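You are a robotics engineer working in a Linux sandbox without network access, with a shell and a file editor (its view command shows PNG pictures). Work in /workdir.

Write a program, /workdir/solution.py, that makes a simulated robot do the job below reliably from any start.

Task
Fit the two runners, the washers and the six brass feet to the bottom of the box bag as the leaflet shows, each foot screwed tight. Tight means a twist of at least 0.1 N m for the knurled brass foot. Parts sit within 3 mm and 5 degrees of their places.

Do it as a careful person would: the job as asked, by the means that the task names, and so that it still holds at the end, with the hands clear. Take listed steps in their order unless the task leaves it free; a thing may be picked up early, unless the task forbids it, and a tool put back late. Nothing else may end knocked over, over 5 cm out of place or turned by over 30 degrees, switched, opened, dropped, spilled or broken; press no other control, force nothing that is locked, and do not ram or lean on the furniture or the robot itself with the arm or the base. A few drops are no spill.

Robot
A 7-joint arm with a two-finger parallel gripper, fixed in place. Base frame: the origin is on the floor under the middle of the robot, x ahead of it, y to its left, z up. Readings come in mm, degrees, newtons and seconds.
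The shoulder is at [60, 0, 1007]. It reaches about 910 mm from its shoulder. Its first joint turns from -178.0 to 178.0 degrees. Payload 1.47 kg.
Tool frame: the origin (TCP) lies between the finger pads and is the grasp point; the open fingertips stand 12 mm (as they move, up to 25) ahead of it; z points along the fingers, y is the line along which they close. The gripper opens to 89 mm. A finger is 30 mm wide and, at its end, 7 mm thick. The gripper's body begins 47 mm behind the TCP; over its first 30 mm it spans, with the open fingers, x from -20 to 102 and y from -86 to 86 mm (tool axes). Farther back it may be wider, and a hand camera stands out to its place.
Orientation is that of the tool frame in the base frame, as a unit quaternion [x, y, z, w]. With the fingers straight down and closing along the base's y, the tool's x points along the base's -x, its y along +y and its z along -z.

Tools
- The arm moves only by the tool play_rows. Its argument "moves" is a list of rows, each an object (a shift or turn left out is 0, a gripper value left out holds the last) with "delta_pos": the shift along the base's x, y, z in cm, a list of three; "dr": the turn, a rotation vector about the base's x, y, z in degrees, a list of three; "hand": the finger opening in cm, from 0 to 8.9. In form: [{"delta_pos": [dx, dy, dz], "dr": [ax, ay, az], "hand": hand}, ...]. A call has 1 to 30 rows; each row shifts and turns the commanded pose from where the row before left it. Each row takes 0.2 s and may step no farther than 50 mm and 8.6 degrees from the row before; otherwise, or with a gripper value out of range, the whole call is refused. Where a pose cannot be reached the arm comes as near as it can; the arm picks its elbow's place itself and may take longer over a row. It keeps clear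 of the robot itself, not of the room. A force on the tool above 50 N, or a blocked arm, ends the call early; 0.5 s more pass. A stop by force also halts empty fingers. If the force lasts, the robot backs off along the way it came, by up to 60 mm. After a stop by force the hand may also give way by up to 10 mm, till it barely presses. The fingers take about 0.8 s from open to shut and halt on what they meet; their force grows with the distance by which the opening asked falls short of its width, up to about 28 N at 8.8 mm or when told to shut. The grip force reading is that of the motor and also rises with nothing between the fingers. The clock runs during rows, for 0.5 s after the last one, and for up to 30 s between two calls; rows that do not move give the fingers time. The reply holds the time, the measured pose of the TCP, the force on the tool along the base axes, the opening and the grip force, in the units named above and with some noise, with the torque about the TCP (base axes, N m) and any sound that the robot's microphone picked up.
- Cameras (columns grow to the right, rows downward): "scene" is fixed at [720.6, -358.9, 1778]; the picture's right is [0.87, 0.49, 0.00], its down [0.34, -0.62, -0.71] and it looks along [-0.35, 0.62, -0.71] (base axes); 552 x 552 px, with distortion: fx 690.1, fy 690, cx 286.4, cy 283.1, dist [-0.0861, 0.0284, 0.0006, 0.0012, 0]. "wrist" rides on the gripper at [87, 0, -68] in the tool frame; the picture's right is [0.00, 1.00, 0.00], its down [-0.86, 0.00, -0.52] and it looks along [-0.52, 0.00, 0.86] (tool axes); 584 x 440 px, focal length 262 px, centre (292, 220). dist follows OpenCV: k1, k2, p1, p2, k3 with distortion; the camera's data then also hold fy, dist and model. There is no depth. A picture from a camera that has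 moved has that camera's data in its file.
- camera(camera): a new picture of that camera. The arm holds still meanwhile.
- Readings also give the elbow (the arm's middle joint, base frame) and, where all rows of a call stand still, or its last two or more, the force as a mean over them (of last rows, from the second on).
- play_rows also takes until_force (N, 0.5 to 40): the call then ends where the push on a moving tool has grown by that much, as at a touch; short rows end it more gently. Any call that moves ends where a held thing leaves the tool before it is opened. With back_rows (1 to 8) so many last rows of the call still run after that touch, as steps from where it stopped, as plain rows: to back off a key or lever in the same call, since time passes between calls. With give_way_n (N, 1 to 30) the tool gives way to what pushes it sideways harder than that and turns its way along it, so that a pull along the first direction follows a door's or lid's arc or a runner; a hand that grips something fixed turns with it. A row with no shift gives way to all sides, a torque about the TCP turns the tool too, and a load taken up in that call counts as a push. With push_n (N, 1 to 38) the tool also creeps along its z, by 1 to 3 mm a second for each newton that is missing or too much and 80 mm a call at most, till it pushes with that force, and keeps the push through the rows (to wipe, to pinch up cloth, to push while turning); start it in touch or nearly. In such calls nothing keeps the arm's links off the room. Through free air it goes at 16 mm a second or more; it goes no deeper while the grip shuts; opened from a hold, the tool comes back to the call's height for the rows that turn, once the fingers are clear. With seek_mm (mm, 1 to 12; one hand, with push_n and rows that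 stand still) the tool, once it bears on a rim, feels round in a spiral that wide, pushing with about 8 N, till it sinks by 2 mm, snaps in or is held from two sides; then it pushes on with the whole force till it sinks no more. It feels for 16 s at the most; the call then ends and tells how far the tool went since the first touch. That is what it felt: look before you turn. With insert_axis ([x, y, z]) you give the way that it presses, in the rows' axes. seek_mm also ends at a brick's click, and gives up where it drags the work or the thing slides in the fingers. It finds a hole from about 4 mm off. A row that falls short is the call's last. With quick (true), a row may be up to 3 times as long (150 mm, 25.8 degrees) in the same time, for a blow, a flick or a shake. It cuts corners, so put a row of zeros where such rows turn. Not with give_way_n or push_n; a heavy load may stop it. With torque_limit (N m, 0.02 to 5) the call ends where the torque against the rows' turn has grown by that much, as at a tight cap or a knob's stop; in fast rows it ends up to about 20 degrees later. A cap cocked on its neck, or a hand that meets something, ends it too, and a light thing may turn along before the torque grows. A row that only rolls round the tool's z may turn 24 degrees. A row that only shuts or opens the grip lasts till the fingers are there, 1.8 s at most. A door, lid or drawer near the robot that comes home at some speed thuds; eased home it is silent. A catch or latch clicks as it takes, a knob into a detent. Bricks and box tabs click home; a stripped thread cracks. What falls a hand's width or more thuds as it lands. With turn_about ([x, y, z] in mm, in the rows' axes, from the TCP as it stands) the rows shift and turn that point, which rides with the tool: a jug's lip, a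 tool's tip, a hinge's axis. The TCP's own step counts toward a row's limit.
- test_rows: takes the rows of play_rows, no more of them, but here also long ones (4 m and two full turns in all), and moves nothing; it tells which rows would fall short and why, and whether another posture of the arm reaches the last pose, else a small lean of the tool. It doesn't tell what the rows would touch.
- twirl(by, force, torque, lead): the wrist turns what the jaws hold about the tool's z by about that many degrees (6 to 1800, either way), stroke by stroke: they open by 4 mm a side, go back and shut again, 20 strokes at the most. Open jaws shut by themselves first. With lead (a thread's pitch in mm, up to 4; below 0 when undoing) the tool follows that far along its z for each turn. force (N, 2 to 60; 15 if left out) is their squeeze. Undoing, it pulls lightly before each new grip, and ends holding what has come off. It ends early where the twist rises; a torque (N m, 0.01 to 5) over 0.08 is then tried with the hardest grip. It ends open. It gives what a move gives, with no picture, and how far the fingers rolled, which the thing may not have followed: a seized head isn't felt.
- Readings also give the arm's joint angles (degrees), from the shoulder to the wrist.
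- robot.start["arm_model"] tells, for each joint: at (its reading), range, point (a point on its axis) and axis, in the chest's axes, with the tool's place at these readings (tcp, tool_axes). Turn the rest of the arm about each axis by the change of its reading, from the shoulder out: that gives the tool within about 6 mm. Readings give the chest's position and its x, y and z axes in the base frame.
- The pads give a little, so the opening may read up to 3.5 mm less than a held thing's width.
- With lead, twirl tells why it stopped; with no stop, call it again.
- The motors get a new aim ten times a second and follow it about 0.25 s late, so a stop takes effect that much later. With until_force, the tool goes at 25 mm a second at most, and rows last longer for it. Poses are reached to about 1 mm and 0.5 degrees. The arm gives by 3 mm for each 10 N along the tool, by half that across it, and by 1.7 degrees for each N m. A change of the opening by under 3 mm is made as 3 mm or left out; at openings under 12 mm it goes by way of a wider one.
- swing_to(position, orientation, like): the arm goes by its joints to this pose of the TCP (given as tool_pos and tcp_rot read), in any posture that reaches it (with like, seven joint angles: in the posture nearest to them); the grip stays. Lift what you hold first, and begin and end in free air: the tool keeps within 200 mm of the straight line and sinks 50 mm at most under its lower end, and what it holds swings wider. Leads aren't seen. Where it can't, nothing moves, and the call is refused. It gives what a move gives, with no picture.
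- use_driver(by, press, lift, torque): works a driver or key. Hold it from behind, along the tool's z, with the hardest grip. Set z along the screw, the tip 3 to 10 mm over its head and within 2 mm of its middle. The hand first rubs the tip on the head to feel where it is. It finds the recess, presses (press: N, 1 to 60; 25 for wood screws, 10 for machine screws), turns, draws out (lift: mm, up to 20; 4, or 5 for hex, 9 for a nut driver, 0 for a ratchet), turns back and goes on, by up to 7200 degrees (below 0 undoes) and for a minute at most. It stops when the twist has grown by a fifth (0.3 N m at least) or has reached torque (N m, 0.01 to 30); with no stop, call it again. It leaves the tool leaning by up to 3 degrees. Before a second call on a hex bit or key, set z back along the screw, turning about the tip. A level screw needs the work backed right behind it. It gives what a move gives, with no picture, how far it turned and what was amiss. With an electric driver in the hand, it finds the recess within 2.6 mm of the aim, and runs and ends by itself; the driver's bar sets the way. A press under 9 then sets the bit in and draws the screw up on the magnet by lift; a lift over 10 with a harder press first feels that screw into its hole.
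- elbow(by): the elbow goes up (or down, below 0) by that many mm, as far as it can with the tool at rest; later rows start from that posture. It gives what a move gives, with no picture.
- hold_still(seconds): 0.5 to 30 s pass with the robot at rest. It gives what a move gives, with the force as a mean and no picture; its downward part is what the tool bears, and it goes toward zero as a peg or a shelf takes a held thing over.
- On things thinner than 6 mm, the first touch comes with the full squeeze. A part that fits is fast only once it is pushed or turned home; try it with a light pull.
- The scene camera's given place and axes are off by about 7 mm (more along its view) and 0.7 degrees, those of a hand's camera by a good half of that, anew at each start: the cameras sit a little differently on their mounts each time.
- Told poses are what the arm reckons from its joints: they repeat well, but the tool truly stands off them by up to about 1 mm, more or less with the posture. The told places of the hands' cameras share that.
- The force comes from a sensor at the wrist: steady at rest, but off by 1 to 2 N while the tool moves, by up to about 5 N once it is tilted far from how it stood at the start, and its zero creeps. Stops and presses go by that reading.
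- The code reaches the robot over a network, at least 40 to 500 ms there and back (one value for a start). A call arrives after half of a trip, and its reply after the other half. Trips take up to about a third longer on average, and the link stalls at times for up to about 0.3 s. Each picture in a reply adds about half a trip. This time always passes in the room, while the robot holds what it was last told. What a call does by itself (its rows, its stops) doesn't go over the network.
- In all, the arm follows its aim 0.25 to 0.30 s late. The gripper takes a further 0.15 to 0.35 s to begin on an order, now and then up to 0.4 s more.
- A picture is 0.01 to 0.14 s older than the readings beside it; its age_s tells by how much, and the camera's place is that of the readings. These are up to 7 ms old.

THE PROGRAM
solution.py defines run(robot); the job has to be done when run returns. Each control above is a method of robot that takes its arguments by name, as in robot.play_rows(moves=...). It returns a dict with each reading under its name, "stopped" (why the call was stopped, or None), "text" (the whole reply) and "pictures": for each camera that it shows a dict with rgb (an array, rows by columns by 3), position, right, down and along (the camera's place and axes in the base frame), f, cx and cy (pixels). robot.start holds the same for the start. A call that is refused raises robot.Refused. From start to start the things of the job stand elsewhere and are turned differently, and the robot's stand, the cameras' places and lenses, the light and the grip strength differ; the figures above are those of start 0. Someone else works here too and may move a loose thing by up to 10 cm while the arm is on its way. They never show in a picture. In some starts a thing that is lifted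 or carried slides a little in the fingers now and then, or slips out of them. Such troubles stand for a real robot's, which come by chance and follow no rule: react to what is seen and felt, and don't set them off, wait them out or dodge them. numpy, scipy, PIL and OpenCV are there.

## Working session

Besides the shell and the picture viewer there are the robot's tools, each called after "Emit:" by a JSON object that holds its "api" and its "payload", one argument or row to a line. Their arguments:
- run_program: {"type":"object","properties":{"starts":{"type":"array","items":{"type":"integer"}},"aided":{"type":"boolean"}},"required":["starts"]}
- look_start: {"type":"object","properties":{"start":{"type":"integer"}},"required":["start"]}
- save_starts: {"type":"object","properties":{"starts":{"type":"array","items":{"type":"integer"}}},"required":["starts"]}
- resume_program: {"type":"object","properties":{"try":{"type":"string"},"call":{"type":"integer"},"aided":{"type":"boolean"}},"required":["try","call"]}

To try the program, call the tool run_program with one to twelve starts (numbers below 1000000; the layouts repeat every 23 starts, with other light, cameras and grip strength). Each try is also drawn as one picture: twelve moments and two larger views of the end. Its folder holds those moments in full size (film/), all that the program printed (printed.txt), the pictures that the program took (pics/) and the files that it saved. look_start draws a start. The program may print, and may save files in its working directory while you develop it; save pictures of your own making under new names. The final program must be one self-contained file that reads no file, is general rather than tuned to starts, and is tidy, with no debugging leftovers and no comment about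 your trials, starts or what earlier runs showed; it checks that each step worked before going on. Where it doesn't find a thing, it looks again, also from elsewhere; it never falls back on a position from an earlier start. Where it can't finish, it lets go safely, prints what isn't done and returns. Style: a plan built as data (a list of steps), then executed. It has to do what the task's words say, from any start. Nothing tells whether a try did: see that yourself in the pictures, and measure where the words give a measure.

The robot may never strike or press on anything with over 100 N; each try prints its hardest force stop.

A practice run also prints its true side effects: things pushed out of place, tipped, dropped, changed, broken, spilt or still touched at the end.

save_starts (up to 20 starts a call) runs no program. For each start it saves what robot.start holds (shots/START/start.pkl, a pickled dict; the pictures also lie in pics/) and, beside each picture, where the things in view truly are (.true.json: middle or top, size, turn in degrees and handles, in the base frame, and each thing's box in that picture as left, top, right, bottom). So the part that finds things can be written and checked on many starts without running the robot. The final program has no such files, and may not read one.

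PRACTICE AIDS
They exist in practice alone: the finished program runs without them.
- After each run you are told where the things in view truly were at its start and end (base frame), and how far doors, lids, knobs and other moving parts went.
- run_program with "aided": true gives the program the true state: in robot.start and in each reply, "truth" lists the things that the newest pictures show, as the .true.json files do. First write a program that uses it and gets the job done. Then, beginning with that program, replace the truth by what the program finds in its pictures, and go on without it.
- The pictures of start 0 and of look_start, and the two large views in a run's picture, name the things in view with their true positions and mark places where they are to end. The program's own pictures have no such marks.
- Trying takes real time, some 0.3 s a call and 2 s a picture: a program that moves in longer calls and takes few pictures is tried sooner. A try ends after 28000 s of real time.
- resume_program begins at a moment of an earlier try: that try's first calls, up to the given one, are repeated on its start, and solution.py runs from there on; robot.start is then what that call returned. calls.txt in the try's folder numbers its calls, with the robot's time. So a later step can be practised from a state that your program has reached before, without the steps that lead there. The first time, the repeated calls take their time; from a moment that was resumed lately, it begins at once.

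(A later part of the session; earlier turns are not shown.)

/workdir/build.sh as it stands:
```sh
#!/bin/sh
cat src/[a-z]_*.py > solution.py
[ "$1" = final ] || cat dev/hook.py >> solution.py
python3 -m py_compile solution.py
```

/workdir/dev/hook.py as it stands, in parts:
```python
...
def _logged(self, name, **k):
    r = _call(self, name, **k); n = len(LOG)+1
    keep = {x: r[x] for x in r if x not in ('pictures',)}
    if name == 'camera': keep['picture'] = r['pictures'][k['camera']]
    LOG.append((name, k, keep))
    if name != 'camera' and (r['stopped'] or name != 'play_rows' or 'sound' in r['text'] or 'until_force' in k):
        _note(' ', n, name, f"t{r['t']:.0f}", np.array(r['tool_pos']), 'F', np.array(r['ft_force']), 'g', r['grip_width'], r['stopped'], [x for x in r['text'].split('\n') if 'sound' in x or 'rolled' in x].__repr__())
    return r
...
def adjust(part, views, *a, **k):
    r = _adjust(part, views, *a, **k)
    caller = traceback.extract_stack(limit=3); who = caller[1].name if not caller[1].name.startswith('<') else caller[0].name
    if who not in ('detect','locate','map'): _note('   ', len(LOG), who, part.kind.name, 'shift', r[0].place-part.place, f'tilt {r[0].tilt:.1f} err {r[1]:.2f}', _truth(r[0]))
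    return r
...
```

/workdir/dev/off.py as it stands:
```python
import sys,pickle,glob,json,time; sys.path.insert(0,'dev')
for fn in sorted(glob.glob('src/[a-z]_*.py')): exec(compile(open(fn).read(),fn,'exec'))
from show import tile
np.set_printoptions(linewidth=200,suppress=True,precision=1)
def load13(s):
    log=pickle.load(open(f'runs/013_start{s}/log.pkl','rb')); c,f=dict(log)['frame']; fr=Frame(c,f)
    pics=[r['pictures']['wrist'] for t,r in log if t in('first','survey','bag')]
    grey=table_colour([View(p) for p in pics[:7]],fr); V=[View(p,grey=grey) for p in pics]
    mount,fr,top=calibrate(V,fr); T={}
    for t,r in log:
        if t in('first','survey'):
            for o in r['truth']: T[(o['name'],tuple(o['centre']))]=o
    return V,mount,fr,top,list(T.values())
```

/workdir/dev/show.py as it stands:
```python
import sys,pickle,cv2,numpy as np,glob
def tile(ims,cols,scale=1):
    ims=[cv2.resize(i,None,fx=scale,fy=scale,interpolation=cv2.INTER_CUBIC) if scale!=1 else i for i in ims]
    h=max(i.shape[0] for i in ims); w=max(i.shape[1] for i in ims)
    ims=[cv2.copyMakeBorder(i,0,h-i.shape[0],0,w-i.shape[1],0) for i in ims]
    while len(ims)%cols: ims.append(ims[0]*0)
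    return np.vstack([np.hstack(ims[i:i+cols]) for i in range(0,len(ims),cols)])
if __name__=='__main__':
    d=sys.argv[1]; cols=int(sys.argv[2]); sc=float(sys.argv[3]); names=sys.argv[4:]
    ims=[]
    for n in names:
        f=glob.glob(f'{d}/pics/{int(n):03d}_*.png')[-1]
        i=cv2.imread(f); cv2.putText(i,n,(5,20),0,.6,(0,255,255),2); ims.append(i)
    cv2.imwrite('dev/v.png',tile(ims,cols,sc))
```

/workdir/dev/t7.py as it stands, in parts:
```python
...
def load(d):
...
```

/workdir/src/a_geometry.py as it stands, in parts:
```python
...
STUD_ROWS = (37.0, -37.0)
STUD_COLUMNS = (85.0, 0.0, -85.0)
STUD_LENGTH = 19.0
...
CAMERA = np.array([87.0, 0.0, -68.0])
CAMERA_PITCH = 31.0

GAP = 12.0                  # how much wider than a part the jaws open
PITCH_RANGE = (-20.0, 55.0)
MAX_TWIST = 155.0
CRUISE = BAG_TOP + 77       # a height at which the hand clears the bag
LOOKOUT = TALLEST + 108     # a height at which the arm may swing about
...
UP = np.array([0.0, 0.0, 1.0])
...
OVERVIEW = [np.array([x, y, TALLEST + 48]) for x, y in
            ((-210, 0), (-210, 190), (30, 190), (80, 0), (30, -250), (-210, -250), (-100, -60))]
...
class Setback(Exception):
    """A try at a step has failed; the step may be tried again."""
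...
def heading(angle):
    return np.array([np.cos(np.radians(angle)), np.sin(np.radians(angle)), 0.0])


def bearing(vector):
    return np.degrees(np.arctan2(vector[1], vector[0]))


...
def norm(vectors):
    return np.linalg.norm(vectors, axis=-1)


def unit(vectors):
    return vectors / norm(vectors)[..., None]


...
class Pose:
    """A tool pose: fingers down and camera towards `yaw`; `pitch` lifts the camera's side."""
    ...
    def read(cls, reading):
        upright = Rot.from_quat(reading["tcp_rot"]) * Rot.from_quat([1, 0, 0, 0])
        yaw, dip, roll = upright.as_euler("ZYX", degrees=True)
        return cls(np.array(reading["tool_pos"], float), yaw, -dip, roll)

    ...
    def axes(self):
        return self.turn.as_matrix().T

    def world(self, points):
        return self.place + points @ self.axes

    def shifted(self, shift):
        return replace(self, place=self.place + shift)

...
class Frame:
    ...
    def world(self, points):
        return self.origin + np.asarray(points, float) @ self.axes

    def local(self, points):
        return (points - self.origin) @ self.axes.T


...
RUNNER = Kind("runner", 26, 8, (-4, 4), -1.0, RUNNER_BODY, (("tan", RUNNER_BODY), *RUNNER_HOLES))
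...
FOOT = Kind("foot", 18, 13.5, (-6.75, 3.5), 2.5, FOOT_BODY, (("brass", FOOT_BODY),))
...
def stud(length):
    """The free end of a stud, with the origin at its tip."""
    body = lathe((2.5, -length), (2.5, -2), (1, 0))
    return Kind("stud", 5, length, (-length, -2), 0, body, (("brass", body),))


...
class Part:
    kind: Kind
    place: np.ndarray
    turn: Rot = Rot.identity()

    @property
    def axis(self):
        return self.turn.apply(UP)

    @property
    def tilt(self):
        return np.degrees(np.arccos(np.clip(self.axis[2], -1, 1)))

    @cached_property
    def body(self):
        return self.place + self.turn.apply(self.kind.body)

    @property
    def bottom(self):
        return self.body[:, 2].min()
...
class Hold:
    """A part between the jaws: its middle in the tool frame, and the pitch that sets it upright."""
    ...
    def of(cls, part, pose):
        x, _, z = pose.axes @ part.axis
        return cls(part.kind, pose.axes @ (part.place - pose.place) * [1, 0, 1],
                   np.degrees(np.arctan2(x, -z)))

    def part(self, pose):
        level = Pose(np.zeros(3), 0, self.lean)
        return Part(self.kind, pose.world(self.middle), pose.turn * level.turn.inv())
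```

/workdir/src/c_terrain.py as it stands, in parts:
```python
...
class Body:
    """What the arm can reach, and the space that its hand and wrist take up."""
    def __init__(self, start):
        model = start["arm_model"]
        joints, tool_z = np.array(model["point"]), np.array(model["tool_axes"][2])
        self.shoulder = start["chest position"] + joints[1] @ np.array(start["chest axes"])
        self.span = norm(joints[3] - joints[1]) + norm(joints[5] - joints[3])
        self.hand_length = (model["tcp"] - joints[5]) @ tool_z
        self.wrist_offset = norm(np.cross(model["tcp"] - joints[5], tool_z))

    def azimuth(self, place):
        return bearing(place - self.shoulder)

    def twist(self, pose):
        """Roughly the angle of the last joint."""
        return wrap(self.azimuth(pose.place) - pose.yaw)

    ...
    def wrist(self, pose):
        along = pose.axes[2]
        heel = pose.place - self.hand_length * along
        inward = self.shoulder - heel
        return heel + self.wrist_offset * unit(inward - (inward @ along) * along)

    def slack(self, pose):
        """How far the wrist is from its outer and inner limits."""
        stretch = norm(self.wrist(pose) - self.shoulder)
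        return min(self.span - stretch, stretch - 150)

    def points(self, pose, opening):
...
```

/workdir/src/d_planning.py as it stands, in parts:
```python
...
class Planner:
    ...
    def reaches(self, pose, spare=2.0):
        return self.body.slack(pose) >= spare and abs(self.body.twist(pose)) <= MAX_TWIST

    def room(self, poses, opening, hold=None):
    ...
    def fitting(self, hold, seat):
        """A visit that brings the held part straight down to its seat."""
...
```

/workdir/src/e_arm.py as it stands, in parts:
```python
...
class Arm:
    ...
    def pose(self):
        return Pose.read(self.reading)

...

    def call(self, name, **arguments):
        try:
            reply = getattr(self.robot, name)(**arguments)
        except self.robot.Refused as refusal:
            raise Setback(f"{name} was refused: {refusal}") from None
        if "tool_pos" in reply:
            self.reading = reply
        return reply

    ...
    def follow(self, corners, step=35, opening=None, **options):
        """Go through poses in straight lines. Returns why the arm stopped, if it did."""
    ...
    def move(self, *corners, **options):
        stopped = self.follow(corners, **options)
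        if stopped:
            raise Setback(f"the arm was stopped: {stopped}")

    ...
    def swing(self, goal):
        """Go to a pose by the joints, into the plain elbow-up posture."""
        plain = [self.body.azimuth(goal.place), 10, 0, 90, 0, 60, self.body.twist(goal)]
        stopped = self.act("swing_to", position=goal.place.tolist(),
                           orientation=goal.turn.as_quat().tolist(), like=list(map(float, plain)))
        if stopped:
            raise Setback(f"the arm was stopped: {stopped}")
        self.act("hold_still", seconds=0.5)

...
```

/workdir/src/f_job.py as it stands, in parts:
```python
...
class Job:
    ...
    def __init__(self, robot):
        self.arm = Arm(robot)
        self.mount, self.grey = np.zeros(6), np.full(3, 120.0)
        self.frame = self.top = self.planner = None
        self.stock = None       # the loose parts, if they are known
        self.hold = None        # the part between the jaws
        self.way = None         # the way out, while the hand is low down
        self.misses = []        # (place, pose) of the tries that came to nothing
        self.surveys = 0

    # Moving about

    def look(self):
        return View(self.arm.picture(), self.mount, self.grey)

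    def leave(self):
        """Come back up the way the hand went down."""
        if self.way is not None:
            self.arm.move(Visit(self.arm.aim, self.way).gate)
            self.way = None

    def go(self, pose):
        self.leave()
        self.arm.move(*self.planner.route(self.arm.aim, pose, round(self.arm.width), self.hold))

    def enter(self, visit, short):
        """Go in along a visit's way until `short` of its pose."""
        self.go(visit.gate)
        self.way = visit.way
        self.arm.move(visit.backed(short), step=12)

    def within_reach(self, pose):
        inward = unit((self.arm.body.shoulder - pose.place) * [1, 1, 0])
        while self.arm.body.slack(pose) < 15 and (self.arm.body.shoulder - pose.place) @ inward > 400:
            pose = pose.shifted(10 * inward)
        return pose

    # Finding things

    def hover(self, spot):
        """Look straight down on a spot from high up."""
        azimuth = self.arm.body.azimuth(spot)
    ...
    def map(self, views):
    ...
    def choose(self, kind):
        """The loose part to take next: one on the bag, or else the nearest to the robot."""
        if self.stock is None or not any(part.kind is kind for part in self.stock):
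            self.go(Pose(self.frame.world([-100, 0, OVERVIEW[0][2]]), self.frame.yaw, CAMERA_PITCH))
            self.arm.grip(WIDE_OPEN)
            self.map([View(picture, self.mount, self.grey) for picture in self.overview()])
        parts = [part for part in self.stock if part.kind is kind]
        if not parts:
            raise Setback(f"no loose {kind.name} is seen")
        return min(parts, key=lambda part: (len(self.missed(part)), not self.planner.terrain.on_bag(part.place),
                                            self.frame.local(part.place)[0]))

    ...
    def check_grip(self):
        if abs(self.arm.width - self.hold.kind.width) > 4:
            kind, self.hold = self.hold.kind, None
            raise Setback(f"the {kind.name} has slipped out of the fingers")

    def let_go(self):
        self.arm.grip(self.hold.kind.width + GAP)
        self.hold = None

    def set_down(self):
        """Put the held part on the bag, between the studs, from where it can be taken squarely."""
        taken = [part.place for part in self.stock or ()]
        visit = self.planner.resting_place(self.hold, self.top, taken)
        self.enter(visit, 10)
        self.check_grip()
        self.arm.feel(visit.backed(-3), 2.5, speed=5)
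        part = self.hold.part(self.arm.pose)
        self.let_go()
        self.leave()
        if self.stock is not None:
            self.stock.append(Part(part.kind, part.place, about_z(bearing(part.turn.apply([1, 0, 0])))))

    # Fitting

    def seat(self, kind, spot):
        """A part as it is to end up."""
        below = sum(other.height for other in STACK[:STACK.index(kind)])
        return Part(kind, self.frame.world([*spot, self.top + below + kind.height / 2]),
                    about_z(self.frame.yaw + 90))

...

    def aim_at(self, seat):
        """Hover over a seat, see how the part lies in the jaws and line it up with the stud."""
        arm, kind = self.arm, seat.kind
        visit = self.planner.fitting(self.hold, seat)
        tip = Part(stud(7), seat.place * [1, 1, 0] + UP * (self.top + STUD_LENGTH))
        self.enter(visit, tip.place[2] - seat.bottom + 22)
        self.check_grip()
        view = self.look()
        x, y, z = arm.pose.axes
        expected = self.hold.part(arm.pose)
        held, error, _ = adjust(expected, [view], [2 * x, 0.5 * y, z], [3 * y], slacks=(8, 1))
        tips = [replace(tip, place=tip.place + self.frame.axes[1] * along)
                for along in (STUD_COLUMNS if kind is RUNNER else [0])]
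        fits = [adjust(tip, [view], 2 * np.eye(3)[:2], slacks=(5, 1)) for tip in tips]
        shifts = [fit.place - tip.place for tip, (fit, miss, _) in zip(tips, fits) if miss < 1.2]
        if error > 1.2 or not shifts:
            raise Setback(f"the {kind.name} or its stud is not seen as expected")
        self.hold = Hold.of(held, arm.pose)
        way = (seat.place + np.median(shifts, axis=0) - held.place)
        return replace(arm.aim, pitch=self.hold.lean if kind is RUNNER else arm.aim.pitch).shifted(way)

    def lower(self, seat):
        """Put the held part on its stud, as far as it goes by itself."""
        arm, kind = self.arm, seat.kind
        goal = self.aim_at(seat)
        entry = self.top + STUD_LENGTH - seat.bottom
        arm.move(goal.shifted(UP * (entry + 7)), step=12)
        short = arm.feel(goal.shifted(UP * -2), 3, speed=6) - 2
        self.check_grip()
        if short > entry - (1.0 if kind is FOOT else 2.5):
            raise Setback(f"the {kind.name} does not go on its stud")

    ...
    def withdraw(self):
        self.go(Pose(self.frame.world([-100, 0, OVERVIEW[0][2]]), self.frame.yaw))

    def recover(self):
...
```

View /workdir/dev/v.png

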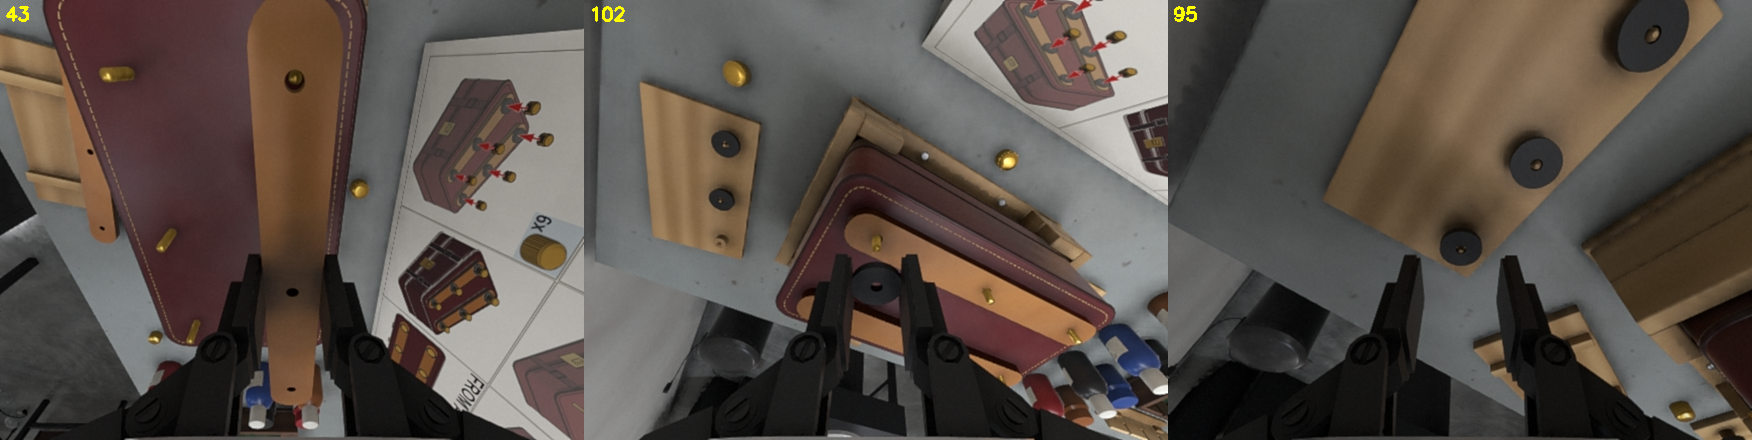

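```bash
cd /workdir && cat > solution.py <<'E'
import numpy as np
def run(robot):
    def P(tag,r):
        ex=[x[:200] for x in r['text'].split('\n') if x.split(':')[0] not in ('t','tool_pos','tcp_rot','ft_force','wrist_torque','grip_width','finger_force','joint angles','elbow','chest position','chest axes',"joints allow a turn about the tool's z of",'mean force')]
        print(tag,r['t'],np.round(r['tool_pos'],1),np.round(r['joint angles']).astype(int),np.round(r['elbow']).astype(int),ex); return r
    def mv(d,n=8): return P('mv',robot.play_rows(moves=[{'delta_pos':[x/n/10 for x in d]}]*n+[{},{}]))
    def el(b=300):
        try: P('el',robot.elbow(by=b))
        except robot.Refused as e: print('refused',e)
    P('s',robot.start)
    el()
    mv([240,0,0]); el()
    mv([0,-300,0]); el()
    mv([-240,0,0]); el()
    r=mv([0,300,0])
    q=r['joint angles']; 
    P('sw',robot.swing_to(position=r['tool_pos'],orientation=r['tcp_rot'],like=[44,0,0,110,0,50,44]))
    r=mv([240,0,0]); r=mv([0,-300,0])
    P('sw',robot.swing_to(position=r['tool_pos'],orientation=r['tcp_rot'],like=[6,0,0,110,0,50,6]))
E
```

```text
(no output)
```

Emit:
{"api": "resume_program", "payload": {
  "try": "014_start2",
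  "call": 9
}}

```text
start 2: the program ran to its end; ended at 34 s after 12 calls; force stops 0; side effects: none; picture: runs/015_start2/film.png
truly, at the start (base frame, mm): tan leather runner middle [453.0, 206.0, 759.0], turned -103.0 degrees; tan leather runner middle [507.0, 193.0, 759.0], turned -103.0 degrees; black washer middle [526.0, 369.0, 758.0], turned -80.0 degrees; black washer middle [585.0, 379.0, 758.0], turned -80.0 degrees; black washer middle [644.0, 390.0, 758.0], turned -80.0 degrees; black washer middle [549.0, -20.0, 758.0], turned -90.0 degrees; black washer middle [609.0, -20.0, 758.0], turned -90.0 degrees; black washer middle [669.0, -20.0, 758.0], turned -90.0 degrees; knurled brass foot middle [702.0, 400.0, 747.0], turned 27.0 degrees; knurled brass foot middle [793.0, 361.0, 747.0], turned 52.0 degrees; knurled brass foot middle [481.0, -102.0, 747.0], turned -20.0 degrees; knurled brass foot middle [533.0, 52.0, 747.0], turned -130.0 degrees; knurled brass foot middle [550.0, -134.0, 747.0], turned -46.0 degrees; runner rest middle [480.0, 200.0, 747.0], turned -103.0 degrees; red tint bottle middle [484.0, -194.0, 782.0], turned -94.0 degrees; upturned box bag middle [651.0, 175.0, 816.0], turned -90.0 degrees
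truly, at the end (base frame, mm): tan leather runner middle [453.0, 206.0, 759.0], turned -103.0 degrees; tan leather runner middle [507.0, 193.0, 759.0], turned -103.0 degrees; black washer middle [526.0, 369.0, 758.0], turned -80.0 degrees; black washer middle [585.0, 379.0, 758.0], turned -80.0 degrees; black washer middle [644.0, 390.0, 758.0], turned -80.0 degrees; black washer middle [549.0, -20.0, 758.0], turned -90.0 degrees; black washer middle [609.0, -20.0, 758.0], turned -90.0 degrees; black washer middle [669.0, -20.0, 758.0], turned -90.0 degrees; knurled brass foot middle [702.0, 400.0, 747.0], turned 27.0 degrees; knurled brass foot middle [793.0, 361.0, 747.0], turned 52.0 degrees; knurled brass foot middle [760.0, 152.0, 747.0], turned -67.0 degrees; knurled brass foot middle [481.0, -102.0, 747.0], turned -20.0 degrees; knurled brass foot middle [533.0, 52.0, 747.0], turned -130.0 degrees; knurled brass foot middle [550.0, -134.0, 747.0], turned -46.0 degrees; upturned box bag middle [651.0, 175.0, 816.0], turned -90.0 degrees; leaflet middle [902.0, 74.0, 873.0], turned -87.0 degrees
s 11.7 [ 443.4  365.6 1060.1] [ 10  -7  40 116 -25  51  63] [  59   34 1303] []
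el 12.6 [ 443.4  365.5 1060.1] [ 10  -7  40 116 -25  51  63] [  59   34 1303] ['out of reach, approached as far as the arm can: row 1']
mv 15.3 [ 684.   365.1 1059.8] [ 15  34  31  68 -41  60  52] [ 249   78 1223] []
el 16.4 [ 683.7  365.6 1060.3] [ 23  32  18  69 -33  58  48] [ 237   92 1228] ['out of reach, approached as far as the arm can: row 1']
mv 19.0 [ 683.5   65.1 1059.7] [ -7   8  14 105  -9  37  12] [ 149    2 1291] []
el 19.9 [ 683.6   65.3 1059.8] [ -7   8  14 105  -9  37  12] [ 150    2 1291] ['out of reach, approached as far as the arm can: row 1']
mv 22.5 [ 443.7   65.6 1059.8] [ -1 -42  11 148   4  42   7] [ -95   13 1260] []
el 23.4 [ 443.8   65.6 1059.8] [ -1 -42  11 148   4  42   7] [ -95   13 1261] ['out of reach, approached as far as the arm can: row 1']
mv 26.1 [ 444.3  365.9 1060.3] [-18 -13  65 116 -14  49  56] [  31   59 1297] []
sw 27.8 [ 444.2  366.5 1060.2] [ 24  -6  27 116 -27  52  65] [  67   29 1303] []
mv 30.4 [ 684.1  365.7 1060.4] [ 22  32  20  69 -34  58  49] [ 238   90 1228] []
mv 33.0 [ 683.7   65.8 1060.2] [ -9   8  17 105  -9  37  13] [ 149    1 1291] []
sw 34.1 [ 683.8   66.  1060.2] [ -3   7  10 105  -8  37  12] [ 149    5 1291] []
```

```bash
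cd /workdir && cat > dev/t19.py <<'E'
exec(open('dev/off.py').read())
for s in (0,3,4,5,7,9,13,14,15,18,19,20):
    st=pickle.load(open(f'shots/{s}/start.pkl','rb')); b=Body(st); p=Pose.read(st); J=np.array(st['arm_model']['point']); A=np.array(st['arm_model']['axis'])
    u,f=norm(J[3]-J[1]),norm(J[5]-J[3]); r=b.wrist(p)-b.shoulder; c=norm(r)
    el=np.degrees(np.arcsin(r[2]/c)-np.arccos((f*f+c*c-u*u)/(2*f*c))); gam=np.degrees(np.arccos((u*u+f*f-c*c)/(2*u*f))); q=st['joint angles']
    print(s,round(u),round(f),round(el+90-q[5],1),round(q[3]+gam,1),round(np.degrees(np.arccos(abs(A[4]@unit(J[5]-J[3])))),1),round(180-q[1]-q[3]-q[5],1))
E
python3 dev/t19.py
```

```text
0 298 351 12.8 203.0 12.7 0.0
3 298 351 12.7 202.9 12.8 0.0
4 298 351 12.8 202.8 12.8 0.1
5 298 351 12.8 202.8 12.7 0.1
7 298 351 12.6 203.0 12.8 -0.2
9 298 351 12.8 202.9 12.7 0.0
13 298 351 12.6 202.9 12.8 -0.1
14 298 351 12.8 202.8 12.7 0.1
15 298 351 12.8 203.0 12.7 0.0
18 298 351 12.7 203.0 12.7 0.0
19 298 351 12.8 202.8 12.7 0.1
20 298 351 12.7 202.8 12.8 0.0
```

```bash
cd /workdir && cat > dev/ed.py <<'E'
def sub(p,*pairs):
    p='/workdir/src/'+p; s=open(p).read()
    for a,b in zip(pairs[::2],pairs[1::2]):
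        assert s.count(a)==1,(s.count(a),a)
        s=s.replace(a,b)
    open(p,'w').write(s)
def between(p,a,b,new):
    p='/workdir/src/'+p; s=open(p).read(); i=s.index(a); j=s.index(b,i) if b else len(s)
    open(p,'w').write(s[:i]+new+s[j:])
E
python3 - <<'E'
import sys; sys.path.insert(0,'/workdir/dev'); from ed import *
sub('c_terrain.py','''        self.span = norm(joints[3] - joints[1]) + norm(joints[5] - joints[3])
''','''        self.upper_arm, self.forearm = norm(joints[3] - joints[1]), norm(joints[5] - joints[3])
''','''        return min(self.span - stretch, stretch - 150)
''','''        return min(self.upper_arm + self.forearm - stretch, stretch - 150)

    def posture(self, pose):
        """Roughly the joint angles with the elbow at its highest."""
        def corner(a, b, opposite):
            return np.degrees(np.arccos(np.clip((a * a + b * b - opposite ** 2) / (2 * a * b), -1, 1)))

        reach = self.wrist(pose) - self.shoulder
        outward, stretch = heading(bearing(reach)), norm(reach)
        forearm = (np.degrees(np.arctan2(reach @ outward, -reach[2]))
                   - corner(self.forearm, stretch, self.upper_arm) - FOREARM_CRANK)
        elbow = 180 + ELBOW_CRANK - corner(self.upper_arm, self.forearm, stretch)
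        hand = np.degrees(np.arctan2(pose.axes[2] @ outward, -pose.axes[2, 2]))
        return np.array([bearing(reach), 180 - elbow - forearm, 0, elbow, 0, forearm - hand, self.twist(pose)])
''')
sub('a_geometry.py','''CAMERA_PITCH = 31.0
''','''CAMERA_PITCH = 31.0

# The arm: how far the links' axes lie off the lines from joint to joint.
ELBOW_CRANK = 22.9
FOREARM_CRANK = 12.8
''')
sub('d_planning.py','''        return self.body.slack(pose) >= spare and abs(self.body.twist(pose)) <= MAX_TWIST
''','''        *_, bend, twist = self.body.posture(pose)
        return self.body.slack(pose) >= spare and bend >= MIN_BEND and abs(twist) <= MAX_TWIST
''')
sub('a_geometry.py','MAX_TWIST = 155.0\n','MAX_TWIST = 145.0           # of the last joint\nMIN_BEND = 25.0             # of the wrist, which may flip over when it is straight\n')
sub('e_arm.py','''        plain = [self.body.azimuth(goal.place), 10, 0, 90, 0, 60, self.body.twist(goal)]
''','','like=list(map(float, plain)))','like=self.body.posture(goal).tolist())','''    def call(self''','''    @property
    def contorted(self):
        """Whether the posture has drifted far from the plain one."""
        joints = self.reading["joint angles"]
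        return abs(joints[2]) > 50 or abs(joints[4]) > 90 or joints[5] < 10

    def call(self''')
sub('f_job.py','''        self.leave()
        self.arm.move(*self.planner.route(self.arm.aim, pose, round(self.arm.width), self.hold))
''','''        self.leave()
        if self.arm.contorted:
            self.straighten()
        self.arm.move(*self.route(pose))

    def route(self, pose):
        return self.planner.route(self.arm.aim, pose, round(self.arm.width), self.hold)

    def home(self):
        place = self.frame.world([-100, 0, CRUISE + 90])
        return Pose(place, self.arm.body.azimuth(place))

    def straighten(self):
        """Bring the arm back to its plain posture, well above the bag."""
        arm, home = self.arm, self.home()
        if arm.follow(self.route(home)):
            arm.move(arm.aim.shifted(UP * (home.place - arm.aim.place)[2]))
        arm.swing(home)
''','''            self.go(Pose(self.frame.world([-100, 0, OVERVIEW[0][2]]), self.frame.yaw, CAMERA_PITCH))
''','''            self.go(self.home())
''','''        self.go(Pose(self.frame.world([-100, 0, OVERVIEW[0][2]]), self.frame.yaw))
''','''        self.go(self.home())
''','''                                            self.frame.local(part.place)[0]))''','''                                            self.frame.local(part.place)[0] * (kind is RUNNER)))''',
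'''one on the bag, or else the nearest to the robot."""''','''one on the bag, else the outer runner or the clearest part."""''',
'''        self.surveys = 0
''','''        self.surveys = 0
        self.stacks = dict.fromkeys(product(STUD_ROWS, STUD_COLUMNS), 0.0)      # heights on the studs
''')
between('f_job.py','    def aim_at','    def lower','''    def bag_shift(self, view, seat):
        """How far the studs by a seat appear from where the bench frame has them."""
        shifts = []
        for spot, stack in self.stacks.items():
            tip = Part(stud(STUD_LENGTH - stack), self.frame.world([*spot, self.top + STUD_LENGTH]))
            across, along = np.abs(self.frame.local(tip.place) - self.frame.local(seat.place))[:2]
            if across > 1 if seat.kind is RUNNER else across + along < 1:
                fit, error, _ = adjust(tip, [view], 2 * np.eye(3)[:2], slacks=(5, 1))
                if error < 1.2:
                    shifts.append(fit.place - tip.place)
        if not shifts:
            raise Setback("the stud is not where it was")
        return np.median(shifts, axis=0)

    def aim_at(self, seat):
        """Hover over a seat, see how the part lies in the jaws and line it up with the stud."""
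        arm, kind = self.arm, seat.kind
        self.enter(self.planner.fitting(self.hold, seat), self.top + STUD_LENGTH - seat.bottom + 22)
        self.check_grip()
        view = self.look()
        x, y, z = arm.pose.axes
        held, error, _ = adjust(self.hold.part(arm.pose), [view], [2 * x, 0.5 * y, z], [3 * y], slacks=(8, 1))
        if error > 1.2:
            raise Setback(f"the {kind.name} is not seen in the jaws as expected")
        self.hold = Hold.of(held, arm.pose)
        return arm.aim.shifted(seat.place + self.bag_shift(view, seat) - held.place)

''')
sub('f_job.py','(1.0 if kind is FOOT else 2.5)','(1.0 if kind is FOOT else 5)','''            self.let_go()
        self.leave()

    def withdraw''','''            self.let_go()
        self.leave()
        self.stacks[spot] = seat.top - self.top
        if kind is RUNNER:
            self.stacks.update({(spot[0], column): kind.height for column in STUD_COLUMNS})

    def withdraw''')
E
sed -i "s/'g', r\['grip_width'\], r\['stopped'\],/'g', r['grip_width'], 'J', np.array(r['joint angles'])[[0,2,4,5,6]].round(), str(r['stopped'])[:60],/" dev/hook.py; ./build.sh
```

```text
(no output)
```

Emit:
{"api": "run_program", "payload": {
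  "starts": [2],
  "aided": true
}}

```text
start 2: the program ran to its end; ended at 2124 s after 731 calls; force stops 0; side effects: feet bag is still touched; picture: runs/016_start2/film.png
truly, at the start (base frame, mm): tan leather runner middle [453.0, 206.0, 759.0], turned -103.0 degrees; tan leather runner middle [507.0, 193.0, 759.0], turned -103.0 degrees; black washer middle [526.0, 369.0, 758.0], turned -80.0 degrees; black washer middle [585.0, 379.0, 758.0], turned -80.0 degrees; black washer middle [644.0, 390.0, 758.0], turned -80.0 degrees; black washer middle [549.0, -20.0, 758.0], turned -90.0 degrees; black washer middle [609.0, -20.0, 758.0], turned -90.0 degrees; black washer middle [669.0, -20.0, 758.0], turned -90.0 degrees; knurled brass foot middle [702.0, 400.0, 747.0], turned 27.0 degrees; knurled brass foot middle [793.0, 361.0, 747.0], turned 52.0 degrees; knurled brass foot middle [481.0, -102.0, 747.0], turned -20.0 degrees; knurled brass foot middle [533.0, 52.0, 747.0], turned -130.0 degrees; knurled brass foot middle [550.0, -134.0, 747.0], turned -46.0 degrees; runner rest middle [480.0, 200.0, 747.0], turned -103.0 degrees; red tint bottle middle [484.0, -194.0, 782.0], turned -94.0 degrees; upturned box bag middle [651.0, 175.0, 816.0], turned -90.0 degrees
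truly, at the end (base frame, mm): tan leather runner middle [686.0, 176.0, 864.0], turned -90.0 degrees; tan leather runner middle [614.0, 175.0, 864.0], turned -90.0 degrees; black washer middle [686.0, 260.0, 870.0], turned -67.0 degrees; black washer middle [614.0, 175.0, 870.0], turned -81.0 degrees; black washer middle [614.0, 260.0, 870.0], turned -84.0 degrees; black washer middle [686.0, 175.0, 870.0], turned -87.0 degrees; black washer middle [686.0, 91.0, 870.0], turned -75.0 degrees; black washer middle [614.0, 91.0, 870.0], turned -72.0 degrees; knurled brass foot middle [614.0, 175.0, 879.0], turned 76.0 degrees; knurled brass foot middle [614.0, 260.0, 879.0], turned -87.0 degrees; knurled brass foot middle [760.0, 152.0, 747.0], turned -67.0 degrees; knurled brass foot middle [688.0, 175.0, 881.0], turned 10.0 degrees; knurled brass foot middle [688.0, 260.0, 881.0], turned -96.0 degrees; knurled brass foot middle [688.0, 90.0, 881.0], turned 68.0 degrees; upturned box bag middle [649.0, 175.0, 814.0], turned -90.0 degrees; leaflet middle [902.0, 74.0, 873.0], turned -87.0 degrees
put on the far left washer: the washer does not go on its stud
put on the far left washer: the washer does not go on its stud
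put on the far left washer: the washer does not go on its stud
put on the far left washer: the washer does not go on its stud
put on the far middle washer: the washer does not go on its stud
put on the far middle washer: the washer does not go on its stud
put on the far middle washer: the washer does not go on its stud
put on the far middle washer: the washer does not go on its stud
put on the far right washer: the washer does not go on its stud
put on the far right washer: the washer does not go on its stud
put on the far right washer: the washer does not go on its stud
put on the far right washer: the washer does not go on its stud
put on the near middle washer: the washer does not go on its stud
put on the near middle washer: the washer does not go on its stud
put on the near right washer: the washer does not go on its stud
put on the near right washer: the washer does not go on its stud
put on the near right washer: the washer does not go on its stud
put on the near right washer: the washer does not go on its stud
screw on the far right foot: the foot has moved
screw on the far right foot: the fingers met something 17 mm above the foot
screw on the near left foot: the foot cannot be taken squarely
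screw on the near middle foot: the foot cannot be taken squarely
screw on the near right foot: the fingers met something 10 mm above the foot
screw on the near right foot: the arm was stopped: it fell short
screw on the near right foot: the arm was stopped: it fell short
screw on the near right foot: the arm was stopped: it fell short
screw on the near right foot: the arm was stopped: it fell short
screw on the near right foot: the arm was stopped: it fell short
Not done: screw on the near right foot; withdraw the hand
```

```bash
cd /workdir && sed -i 's/ None \[\]//; s/ \[\]$//' runs/016_start2/trace.txt; grep -v swing runs/016_start2/trace.txt | grep -v hold_still | sed -n '/far left washer/,/far middle washer/p' | cut -c1-150; tail -1 runs/016_start2/trace.txt; grep -c swing runs/016_start2/trace.txt
```

```text
# 72 put on the far left washer
    77 locate washer [525.8 369.3 757.3] shift [ 0.1 -0.5  0.2] tilt 0 true-est [0.2 0.3 0.5] tilt 0
    grasp [-127.9  194.1  757.5] yaw 45 p 0 r 0 room 12 slack 131 [ 0.  0. 20.] lean -0
    80 last_look washer shift [-0.4 -0.   0. ] tilt 0.0 err 0.27 true-est [0.6 0.3 0.5] tilt 0
  82 play_rows t157 [525.3 368.6 776.9] F [0.1 0.3 0.2] g 37.8 J [ 46.  -9.   8.  46. -11.]
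    87 aim_at washer shift [-0.1  0.1 -0.3] tilt 0.1 err 0.68 true-est [0.9 0.2 0.9] tilt 0
    87 bag_shift stud shift [0.5 0.2 0. ] tilt 0.0 err 0.30 
  89 play_rows t170 [691.3 259.8 901.1] F [0.2 0.4 0.1] g 23.7 J [ 30. -15.  12.  77. -12.] stopped in row 12: the force on the tool changed by as muc
  !! 89 the washer does not go on its stud
    93 aim_at washer shift [-0.1  0.  -0.1] tilt 1.3 err 0.72 true-est [0.9 0.7 1.2] tilt 2
    93 bag_shift stud shift [0.7 0.2 0. ] tilt 0.0 err 0.31 
  95 play_rows t179 [691.9 260.2 901.1] F [-0.1  0.1  0.3] g 23.7 J [ 30. -14.  11.  77. -12.] stopped in row 12: the force on the tool changed by as 
  !! 95 the washer does not go on its stud
    99 aim_at washer shift [-0.4 -0.1  0.1] tilt 4.6 err 0.68 true-est [1.  1.  1.3] tilt 5
    99 bag_shift stud shift [0.4 0.2 0. ] tilt 0.0 err 0.29 
  101 play_rows t188 [691.1 259.7 900.4] F [-0.3 -0.1 -0.1] g 23. J [ 30. -14.  11.  73. -13.] stopped in row 11: the force on the tool changed by as 
  !! 101 the washer does not go on its stud
    105 aim_at washer shift [-0.5  0.  -0. ] tilt 2.5 err 0.49 true-est [1.1 0.7 1.5] tilt 3
    105 bag_shift stud shift [0.4 0.1 0. ] tilt 0.0 err 0.39 
  107 play_rows t198 [690.5 259.1 900.8] F [-0.3  0.3  0.4] g 23. J [ 30. -13.  11.  64. -13.] stopped in row 12: the force on the tool changed by as 
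  !! 107 the washer does not go on its stud
    111 aim_at washer shift [ 0.   0.2 -0.1] tilt 3.9 err 0.57 true-est [0.5 1.5 1.2] tilt 4
    111 bag_shift stud shift [0.9 0.5 0. ] tilt 0.0 err 0.37 
  113 play_rows t208 [689.5 258.4 897.6] F [-1.7 -1.1  0.6] g 22.4 J [ 27.  -9.  11.  59. -29.] stopped in row 14: the force on the tool changed by as
# 115 put on the far middle washer
real 3299 calls 731 t 2123.6
6
```

```bash
cd /workdir; grep -v swing runs/016_start2/trace.txt | grep -v hold_still | sed -n '/far left foot/,/near left foot/p' | cut -c1-170 | sed 's/F \[[^]]*\]//; s/J \[[^]]*\]//'; cat runs/007_start2/printed.txt | cut -c1-200 | head -30
```

```text
# 294 screw on the far left foot
    299 locate foot [532.5  52.2 747.2] shift [-0.1  0.1 -0.6] tilt 0 true-est [ 0.6 -0.2  0.4] tilt 0
    grasp [-121.2 -122.5  746.6] yaw -15 p 0 r 0 room 9 slack 249 [ 0.   0.  20.7] lean -0
    302 last_look foot shift [ 0.1 -0.1  0. ] tilt 0.0 err 0.39 true-est [ 0.5 -0.1  0.4] tilt 0
  304 play_rows t541 [533.   51.3 767.9]  g 29.4 
    309 aim_at foot shift [-0.3 -0.3 -0.4] tilt 0.9 err 0.67 true-est [0.2 0.3 0.7] tilt 0
    309 bag_shift stud shift [1.1 0.8 0. ] tilt 0.0 err 0.42 
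  311 play_rows t554 [693.3 260.6 908.4]  g 18.2  stopped in row 12: the force on the tool changed by as much 
  312 twirl t617 [690.5 259.7 905.8]  g 28.2  None ['fingers rolled: 1060.0']
  313 twirl t676 [690.1 260.4 903.5]  g 28.2  None ['fingers rolled: 900.0']
  314 twirl t709 [690.2 260.1 902.8]  g 28.2  the twist at the wrist rose to the torque asked for ['fingers rolled: 183.0']
# 315 screw on the far middle foot
    320 locate foot [ 481.3 -102.1  747.8] shift [-0.3 -0.2 -0.9] tilt 0 true-est [-0.1  0.3  0.1] tilt 0
    grasp [-172.5 -277.   746.9] yaw -30 p 0 r 0 room 9 slack 207 [ 0.   0.  20.7] lean -0
    323 last_look foot shift [ 0.5 -0.2  0. ] tilt 0.0 err 0.27 true-est [-0.5  0.5  0.1] tilt 0
  325 play_rows t730 [ 481.7 -103.   767.2]  g 30.7 
    330 aim_at foot shift [-0.7  0.  -0.3] tilt 1.5 err 0.62 true-est [ 0.8  0.8 -0.2] tilt 0
    330 bag_shift stud shift [0.8 1.  0. ] tilt 0.0 err 0.30 
  332 play_rows t743 [692.9 175.8 907. ]  g 17.9  stopped in row 9: the force on the tool changed by as much a
  333 twirl t806 [690.5 175.5 904.8]  g 28.2  None ['fingers rolled: 1070.0']
  334 twirl t866 [690.  173.3 902.2]  g 28.2  None ['fingers rolled: 900.0']
  335 twirl t890 [690.5 175.  901.5]  g 27.5  the twist at the wrist rose to the torque asked for ['fingers rolled: 133.0']
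# 336 screw on the far right foot
    341 locate foot [701.5 399.9 746.5] shift [ 0.2 -0.   0.3] tilt 0 true-est [0.3 0.1 0.1] tilt 0
    grasp [ 47.9 225.3 746.9] yaw 30 p 12 r 0 room 9 slack 23 [-0.  -0.  22.3] lean 12
    344 last_look foot shift [0. 0. 0.] tilt 0.0 err inf true-est [72.3 27.1  0.1] tilt 0
  !! 344 the foot has moved
    map 361 [0, 0, 4] edge 328. top 862.9 [-0.3 -2.2 -2.8 -0.5  0.  -0.3]
    369 locate foot [759.8 151.4 747. ] shift [ 0.3  0.3 -0.4] tilt 0 true-est [-0.1  0.2  0.4] tilt 0
    grasp [106.5 -22.8 746.6] yaw 30 p 4 r 0 room -9 slack 16 [-11.    0.   19.7] lean 4
    372 last_look foot shift [0.4 0.1 0. ] tilt 0.0 err 0.36 true-est [-0.5  0.1  0.4] tilt 0
  374 play_rows t967 [768.1 155.8 783.8]  g 30.4  stopped in row 5: the force on the tool changed by as much a
  !! 374 the fingers met something 17 mm above the foot
    map 391 [0, 0, 4] edge 328. top 862.9 [-0.3 -2.2 -2.8 -0.5  0.  -0.3]
    396 locate foot [ 550.  -134.2  747.7] shift [-0.2  0.2 -0.8] tilt 0 true-est [ 0.3 -0.1  0.1] tilt 0
    grasp [-103.8 -308.6  746.9] yaw -105 p 0 r 0 room 6 slack 217 [ 0.   0.  20.7] lean 0
    399 last_look foot shift [ 0.1 -0.5  0. ] tilt 0.0 err 0.29 true-est [0.2 0.5 0.1] tilt 0
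  401 play_rows t1018 [ 550.1 -135.1  767.4]  g 29.4 
    406 aim_at foot shift [-0.8  0.2 -0.4] tilt 0.8 err 0.52 true-est [ 0.2 -0.7 -0.1] tilt 0
    406 bag_shift stud shift [-0.4  0.1  0. ] tilt 0.0 err 0.34 
  408 play_rows t1032 [691.2  89.7 907.1]  g 18.2  stopped in row 10: the force on the tool changed by as much 
  409 twirl t1095 [689.6  88.8 904.5]  g 28.5  None ['fingers rolled: 1060.0']
  410 twirl t1155 [691.2  89.2 902.5]  g 28.2  None ['fingers rolled: 910.0']
  411 twirl t1198 [690.5  88.5 902. ]  g 28.2  the twist at the wrist rose to the torque asked for ['fingers rolled: 227.0']
# 412 screw on the near left foot
play_rows 9.3 [400.2, 49.8, 764.3] F [-0.2, 0.3, 0.2] T [-0.03, -0.02, 0.0] g 0.0 22.7 J7 8.0 ["stopped in row 5: the force on the tool changed by as much as was asked; the commanded pose now lies on 
hold_still 10.4 [400.3, 49.8, 764.4] F [-0.2, 0.2, 0.2] T [-0.02, -0.04, 0.01] g 0.0 22.8 J7 8.0 ['mean force: [-0.1, 0.07, 0.1]']
play_rows 14.4 [400.5, 50.0, 765.1] F [0.1, 0.3, 0.7] T [-0.02, 0.02, 0.01] g 17.9 0.0 J7 8.0 ["stopped in row 5: the force on the tool changed by as much as was asked; the commanded pose now lies on 
hold_still 15.4 [400.5, 50.0, 765.1] F [-0.1, -0.2, 0.5] T [0.05, -0.01, 0.0] g 17.9 0.0 J7 8.0 ['mean force: [-0.08, 0.1, 0.42]']
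play_rows 19.4 [399.4, 50.2, 765.0] F [0.0, -0.2, 0.6] T [0.04, 0.0, 0.0] g 25.9 0.1 J7 8.1 ["stopped in row 5: the force on the tool changed by as much as was asked; the commanded pose now lies on th
hold_still 20.4 [399.5, 50.2, 765.0] F [0.2, 0.1, 0.2] T [-0.01, 0.02, 0.0] g 25.9 0.0 J7 8.1 ['mean force: [0.02, -0.07, 0.23]']
play_rows 24.4 [399.9, 49.4, 764.2] F [-0.4, 0.4, 0.8] T [-0.04, -0.02, 0.0] g 40.0 0.0 J7 8.0 ["stopped in row 5: the force on the tool changed by as much as was asked; the commanded pose now lies on
hold_still 25.4 [400.0, 49.4, 764.2] F [0.0, 0.1, 0.3] T [-0.03, -0.01, 0.0] g 40.0 0.0 J7 7.9 ['mean force: [-0.09, 0.12, 0.38]']
play_rows 29.6 [399.6, 50.4, 761.0] F [-0.2, 0.2, 1.2] T [-0.03, 0.0, 0.0] g 60.2 0.2 J7 8.3 ["stopped in row 6: the force on the tool changed by as much as was asked; the commanded pose now lies on t
hold_still 30.7 [399.6, 50.4, 761.0] F [0.0, 0.3, 0.7] T [-0.01, 0.03, 0.0] g 60.2 0.1 J7 8.2 ['mean force: [-0.07, 0.27, 0.77]']
holes [array([526.44, 275.43,   1.97]), array([506.82, 193.01,   2.51]), array([487.14, 110.21,   2.72])]
-103.37999499255321
play_rows 40.9 [507.0, 193.5, 778.3] F [0.1, 0.3, 0.2] T [-0.05, 0.01, 0.0] g 25.9 27.6 J7 132.1 ['mean force: [0.08, 0.16, 0.04]']
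lifted 42.8 [506.6, 193.6, 930.5] F [0.0, 0.1, -0.6] T [0.0, 0.0, 0.0] g 25.9 27.3 J7 128.0 ['mean force: [-0.45, -0.16, -0.06]']
holes [None, array([506.42, 193.33,   3.27]), array([486.7 , 109.65,   2.33])]
holes [array([690.44, 259.63,   2.08]), None, array([689.94,  88.9 ,   2.53])]
play_rows 49.6 [691.1, 174.8, 887.4] F [-0.2, 0.0, 0.5] T [-0.03, 0.01, -0.01] g 25.9 27.7 J7 109.8 ["stopped in row 13: the force on the tool changed by as much as was asked; the commanded pose now l
hold_still 50.6 [691.2, 174.9, 887.9] F [0.1, 0.2, 1.0] T [-0.03, 0.05, -0.01] g 25.9 28.3 J7 109.8 ['mean force: [-0.19, 0.02, 0.82]']
play_rows 52.4 [691.0, 174.9, 887.7] F [0.1, -0.1, 0.1] T [0.02, 0.01, 0.0] g 39.7 0.2 J7 109.8 ['mean force: [-0.03, 0.01, 0.27]']
play_rows 58.4 [553.5, 51.0, 814.8] F [-3.1, -2.8, 2.8] T [0.13, -0.06, -0.09] g 35.5 0.0 J7 100.9 ['mean force: [-9.18, -20.23, 25.17]', 'stops so far: 1, the hardest at 50 N', 'stopped in row 6: the
washer [ 5.48539020e+02 -2.05495507e+01 -5.00185732e-01]
play_rows 63.2 [549.4, -19.8, 778.9] F [-0.1, 0.0, 0.4] T [0.01, -0.01, 0.0] g 24.0 27.8 J7 91.6 ['mean force: [-0.05, 0.07, 0.23]', 'stops so far: 1, the hardest at 50 N']
lifted 65.0 [549.4, -19.3, 930.6] F [0.1, 0.0, 0.1] T [0.0, 0.01, 0.01] g 24.0 27.6 J7 90.1 ['mean force: [-0.15, 0.06, 0.53]', 'stops so far: 1, the hardest at 50 N']
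play_rows 70.6 [691.6, 90.7, 902.3] F [-0.1, 0.0, 0.4] T [0.0, 0.01, 0.0] g 24.0 28.0 J7 103.2 ['stops so far: 1, the hardest at 50 N', "stopped in row 7: the force on the tool changed by as much as w
hold_still 71.6 [691.7, 90.7, 902.8] F [-0.1, -0.1, 0.2] T [0.01, -0.01, 0.0] g 24.0 28.1 J7 103.2 ['mean force: [0.08, 0.02, 0.14]', 'stops so far: 1, the hardest at 50 N']
play_rows 73.5 [691.7, 90.7, 902.7] F [0.0, -0.2, -0.1] T [0.03, 0.01, 0.0] g 35.5 0.0 J7 103.2 ['mean force: [0.09, 0.04, 0.15]', 'stops so far: 1, the hardest at 50 N']
play_rows 83.2 [480.6, -102.6, 765.3] F [-0.1, -0.1, 0.4] T [0.0, 0.01, 0.01] g 18.2 28.2 J7 -11.9 ['mean force: [-0.05, -0.01, 0.31]', 'stops so far: 1, the hardest at 50 N']
lifted 85.2 [480.4, -102.4, 930.0] F [0.0, 0.2, 0.1] T [-0.02, 0.01, 0.0] g 18.2 28.0 J7 -14.2 ['mean force: [-0.02, 0.15, 0.7]', 'stops so far: 1, the hardest at 50 N']
play_rows 91.4 [690.2, 89.5, 905.1] F [0.7, 0.4, 0.4] T [-0.03, 0.07, 0.0] g 18.2 27.9 J7 13.4 ['stops so far: 1, the hardest at 50 N', "stopped in row 8: the force on the tool changed by as much as w
hold_still 92.5 [690.2, 89.5, 905.1] F [0.4, 0.2, 0.2] T [-0.01, 0.03, 0.0] g 18.2 27.7 J7 13.4 ['mean force: [0.5, 0.21, 0.28]', 'stops so far: 1, the hardest at 50 N']
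```

```bash
cd /workdir && python3 - <<'E'
import pickle,numpy as np
d=pickle.load(open('runs/016_start2/log.pkl','rb'))
for i,(n,k,r) in enumerate(d['log'][86:296],87):
    if n=='play_rows' and (k.get('until_force')==3 or (k['moves'][0].get('hand',0)>3 and r['tool_pos'][2]<910 and r['tool_pos'][0]>600)):
        W=[o for o in r.get('truth',[]) if 'washer' in o['name'] and np.hypot(*(np.array(o['centre'])-r['tool_pos'])[:2])<20]
        print(i,r['tool_pos'],r['ft_force'],r['grip_width'],[(o['centre'],o['tilt']) for o in W])
E
python3 - <<'E'
import pickle,cv2,numpy as np
d=pickle.load(open('/workdir/runs/016_start2/log.pkl','rb'))
im=d['log'][86][2]['picture']['rgb'][220:320,245:340,::-1]; im2=d['log'][42+6][2].get('picture')
P=[r['picture']['rgb'] for n,k,r in d['log'][:60] if n=='camera']
a=cv2.resize(im,None,fx=8,fy=8,interpolation=cv2.INTER_CUBIC)
b=cv2.resize(d['log'][308][2]['picture']['rgb'][220:320,245:340,::-1],None,fx=8,fy=8,interpolation=cv2.INTER_CUBIC)
cv2.imwrite('/workdir/dev/v.png',np.clip(np.hstack([a,b])*1.8,0,255).astype(np.uint8))
E
```

```text
89 [691.3, 259.8, 901.1] [0.2, 0.4, 0.1] 23.7 [([692.0, 260.0, 882.0], 2)]
95 [691.9, 260.2, 901.1] [-0.1, 0.1, 0.3] 23.7 [([692.0, 261.0, 882.0], 6)]
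101 [691.1, 259.7, 900.4] [-0.3, -0.1, -0.1] 23.0 [([692.0, 261.0, 882.0], 7)]
107 [690.5, 259.1, 900.8] [-0.3, 0.3, 0.4] 23.0 [([693.0, 261.0, 883.0], 7)]
113 [689.5, 258.4, 897.6] [-1.7, -1.1, 0.6] 22.4 [([692.0, 261.0, 881.0], 19)]
114 [690.5, 258.8, 898.8] [0.3, 0.2, -0.2] 36.5 [([693.0, 262.0, 880.0], 45)]
132 [693.2, 174.6, 902.3] [-0.2, 0.0, 0.7] 24.0 [([692.0, 175.0, 883.0], 1)]
138 [692.6, 175.7, 900.9] [0.1, 0.3, 0.2] 24.0 [([692.0, 176.0, 882.0], 7)]
144 [692.4, 175.6, 900.4] [0.2, 0.1, 0.3] 24.0 [([692.0, 175.0, 881.0], 13)]
150 [691.3, 175.3, 900.2] [0.4, 0.2, 0.3] 24.0 [([692.0, 176.0, 882.0], 19)]
156 [690.1, 174.7, 898.2] [-0.6, 0.0, 3.4] 24.0 [([694.0, 175.0, 881.0], 26)]
157 [690.0, 174.2, 898.0] [0.3, -0.1, 3.4] 35.5 [([690.0, 176.0, 873.0], 0)]
175 [691.2, 90.4, 900.8] [0.0, -0.1, 0.2] 24.0 [([691.0, 91.0, 882.0], 1)]
181 [691.4, 90.1, 900.5] [0.2, 0.6, 0.5] 24.0 [([692.0, 90.0, 882.0], 5)]
187 [691.2, 89.5, 900.9] [0.3, 0.6, 0.2] 24.0 [([692.0, 90.0, 882.0], 4)]
193 [690.4, 89.9, 900.4] [0.4, 0.3, 0.4] 24.0 [([692.0, 90.0, 882.0], 3)]
199 [689.6, 89.7, 898.9] [0.5, 0.4, 0.2] 24.0 [([692.0, 91.0, 881.0], 12)]
200 [689.7, 89.8, 900.1] [0.6, 0.3, 0.1] 35.5 [([690.0, 90.0, 873.0], 0)]
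218 [617.4, 259.9, 896.9] [-0.5, -0.2, 0.2] 22.1 [([618.0, 260.0, 880.0], 6)]
219 [618.5, 260.3, 898.0] [0.4, 0.3, 0.4] 35.8 [([617.0, 260.0, 873.0], 0)]
237 [618.1, 174.9, 901.8] [0.3, 0.3, 0.2] 22.4 [([618.0, 175.0, 882.0], 1)]
243 [618.7, 176.2, 902.0] [0.2, 0.0, 0.6] 22.4 [([619.0, 176.0, 883.0], 2)]
249 [618.3, 176.1, 895.1] [0.6, 0.4, 2.1] 22.1 [([618.0, 176.0, 881.0], 15)]
250 [619.3, 176.8, 895.9] [0.2, 0.9, 1.3] 35.8 [([617.0, 175.0, 873.0], 0)]
268 [618.5, 91.2, 901.9] [0.1, 0.1, 0.2] 24.0 [([618.0, 91.0, 882.0], 2)]
274 [620.4, 91.1, 902.3] [0.4, -0.2, 0.2] 24.0 [([620.0, 91.0, 883.0], 3)]
280 [619.2, 90.6, 901.8] [-0.1, -0.2, 0.5] 24.0 [([619.0, 91.0, 882.0], 4)]
286 [619.1, 90.5, 901.8] [0.5, 0.2, 0.3] 24.0 [([620.0, 91.0, 883.0], 4)]
292 [618.4, 90.4, 899.2] [0.7, -0.2, 0.0] 24.0 [([619.0, 91.0, 881.0], 26)]
293 [618.5, 90.4, 899.3] [0.3, -0.2, -0.1] 35.5 [([617.0, 90.0, 873.0], 0)]
```

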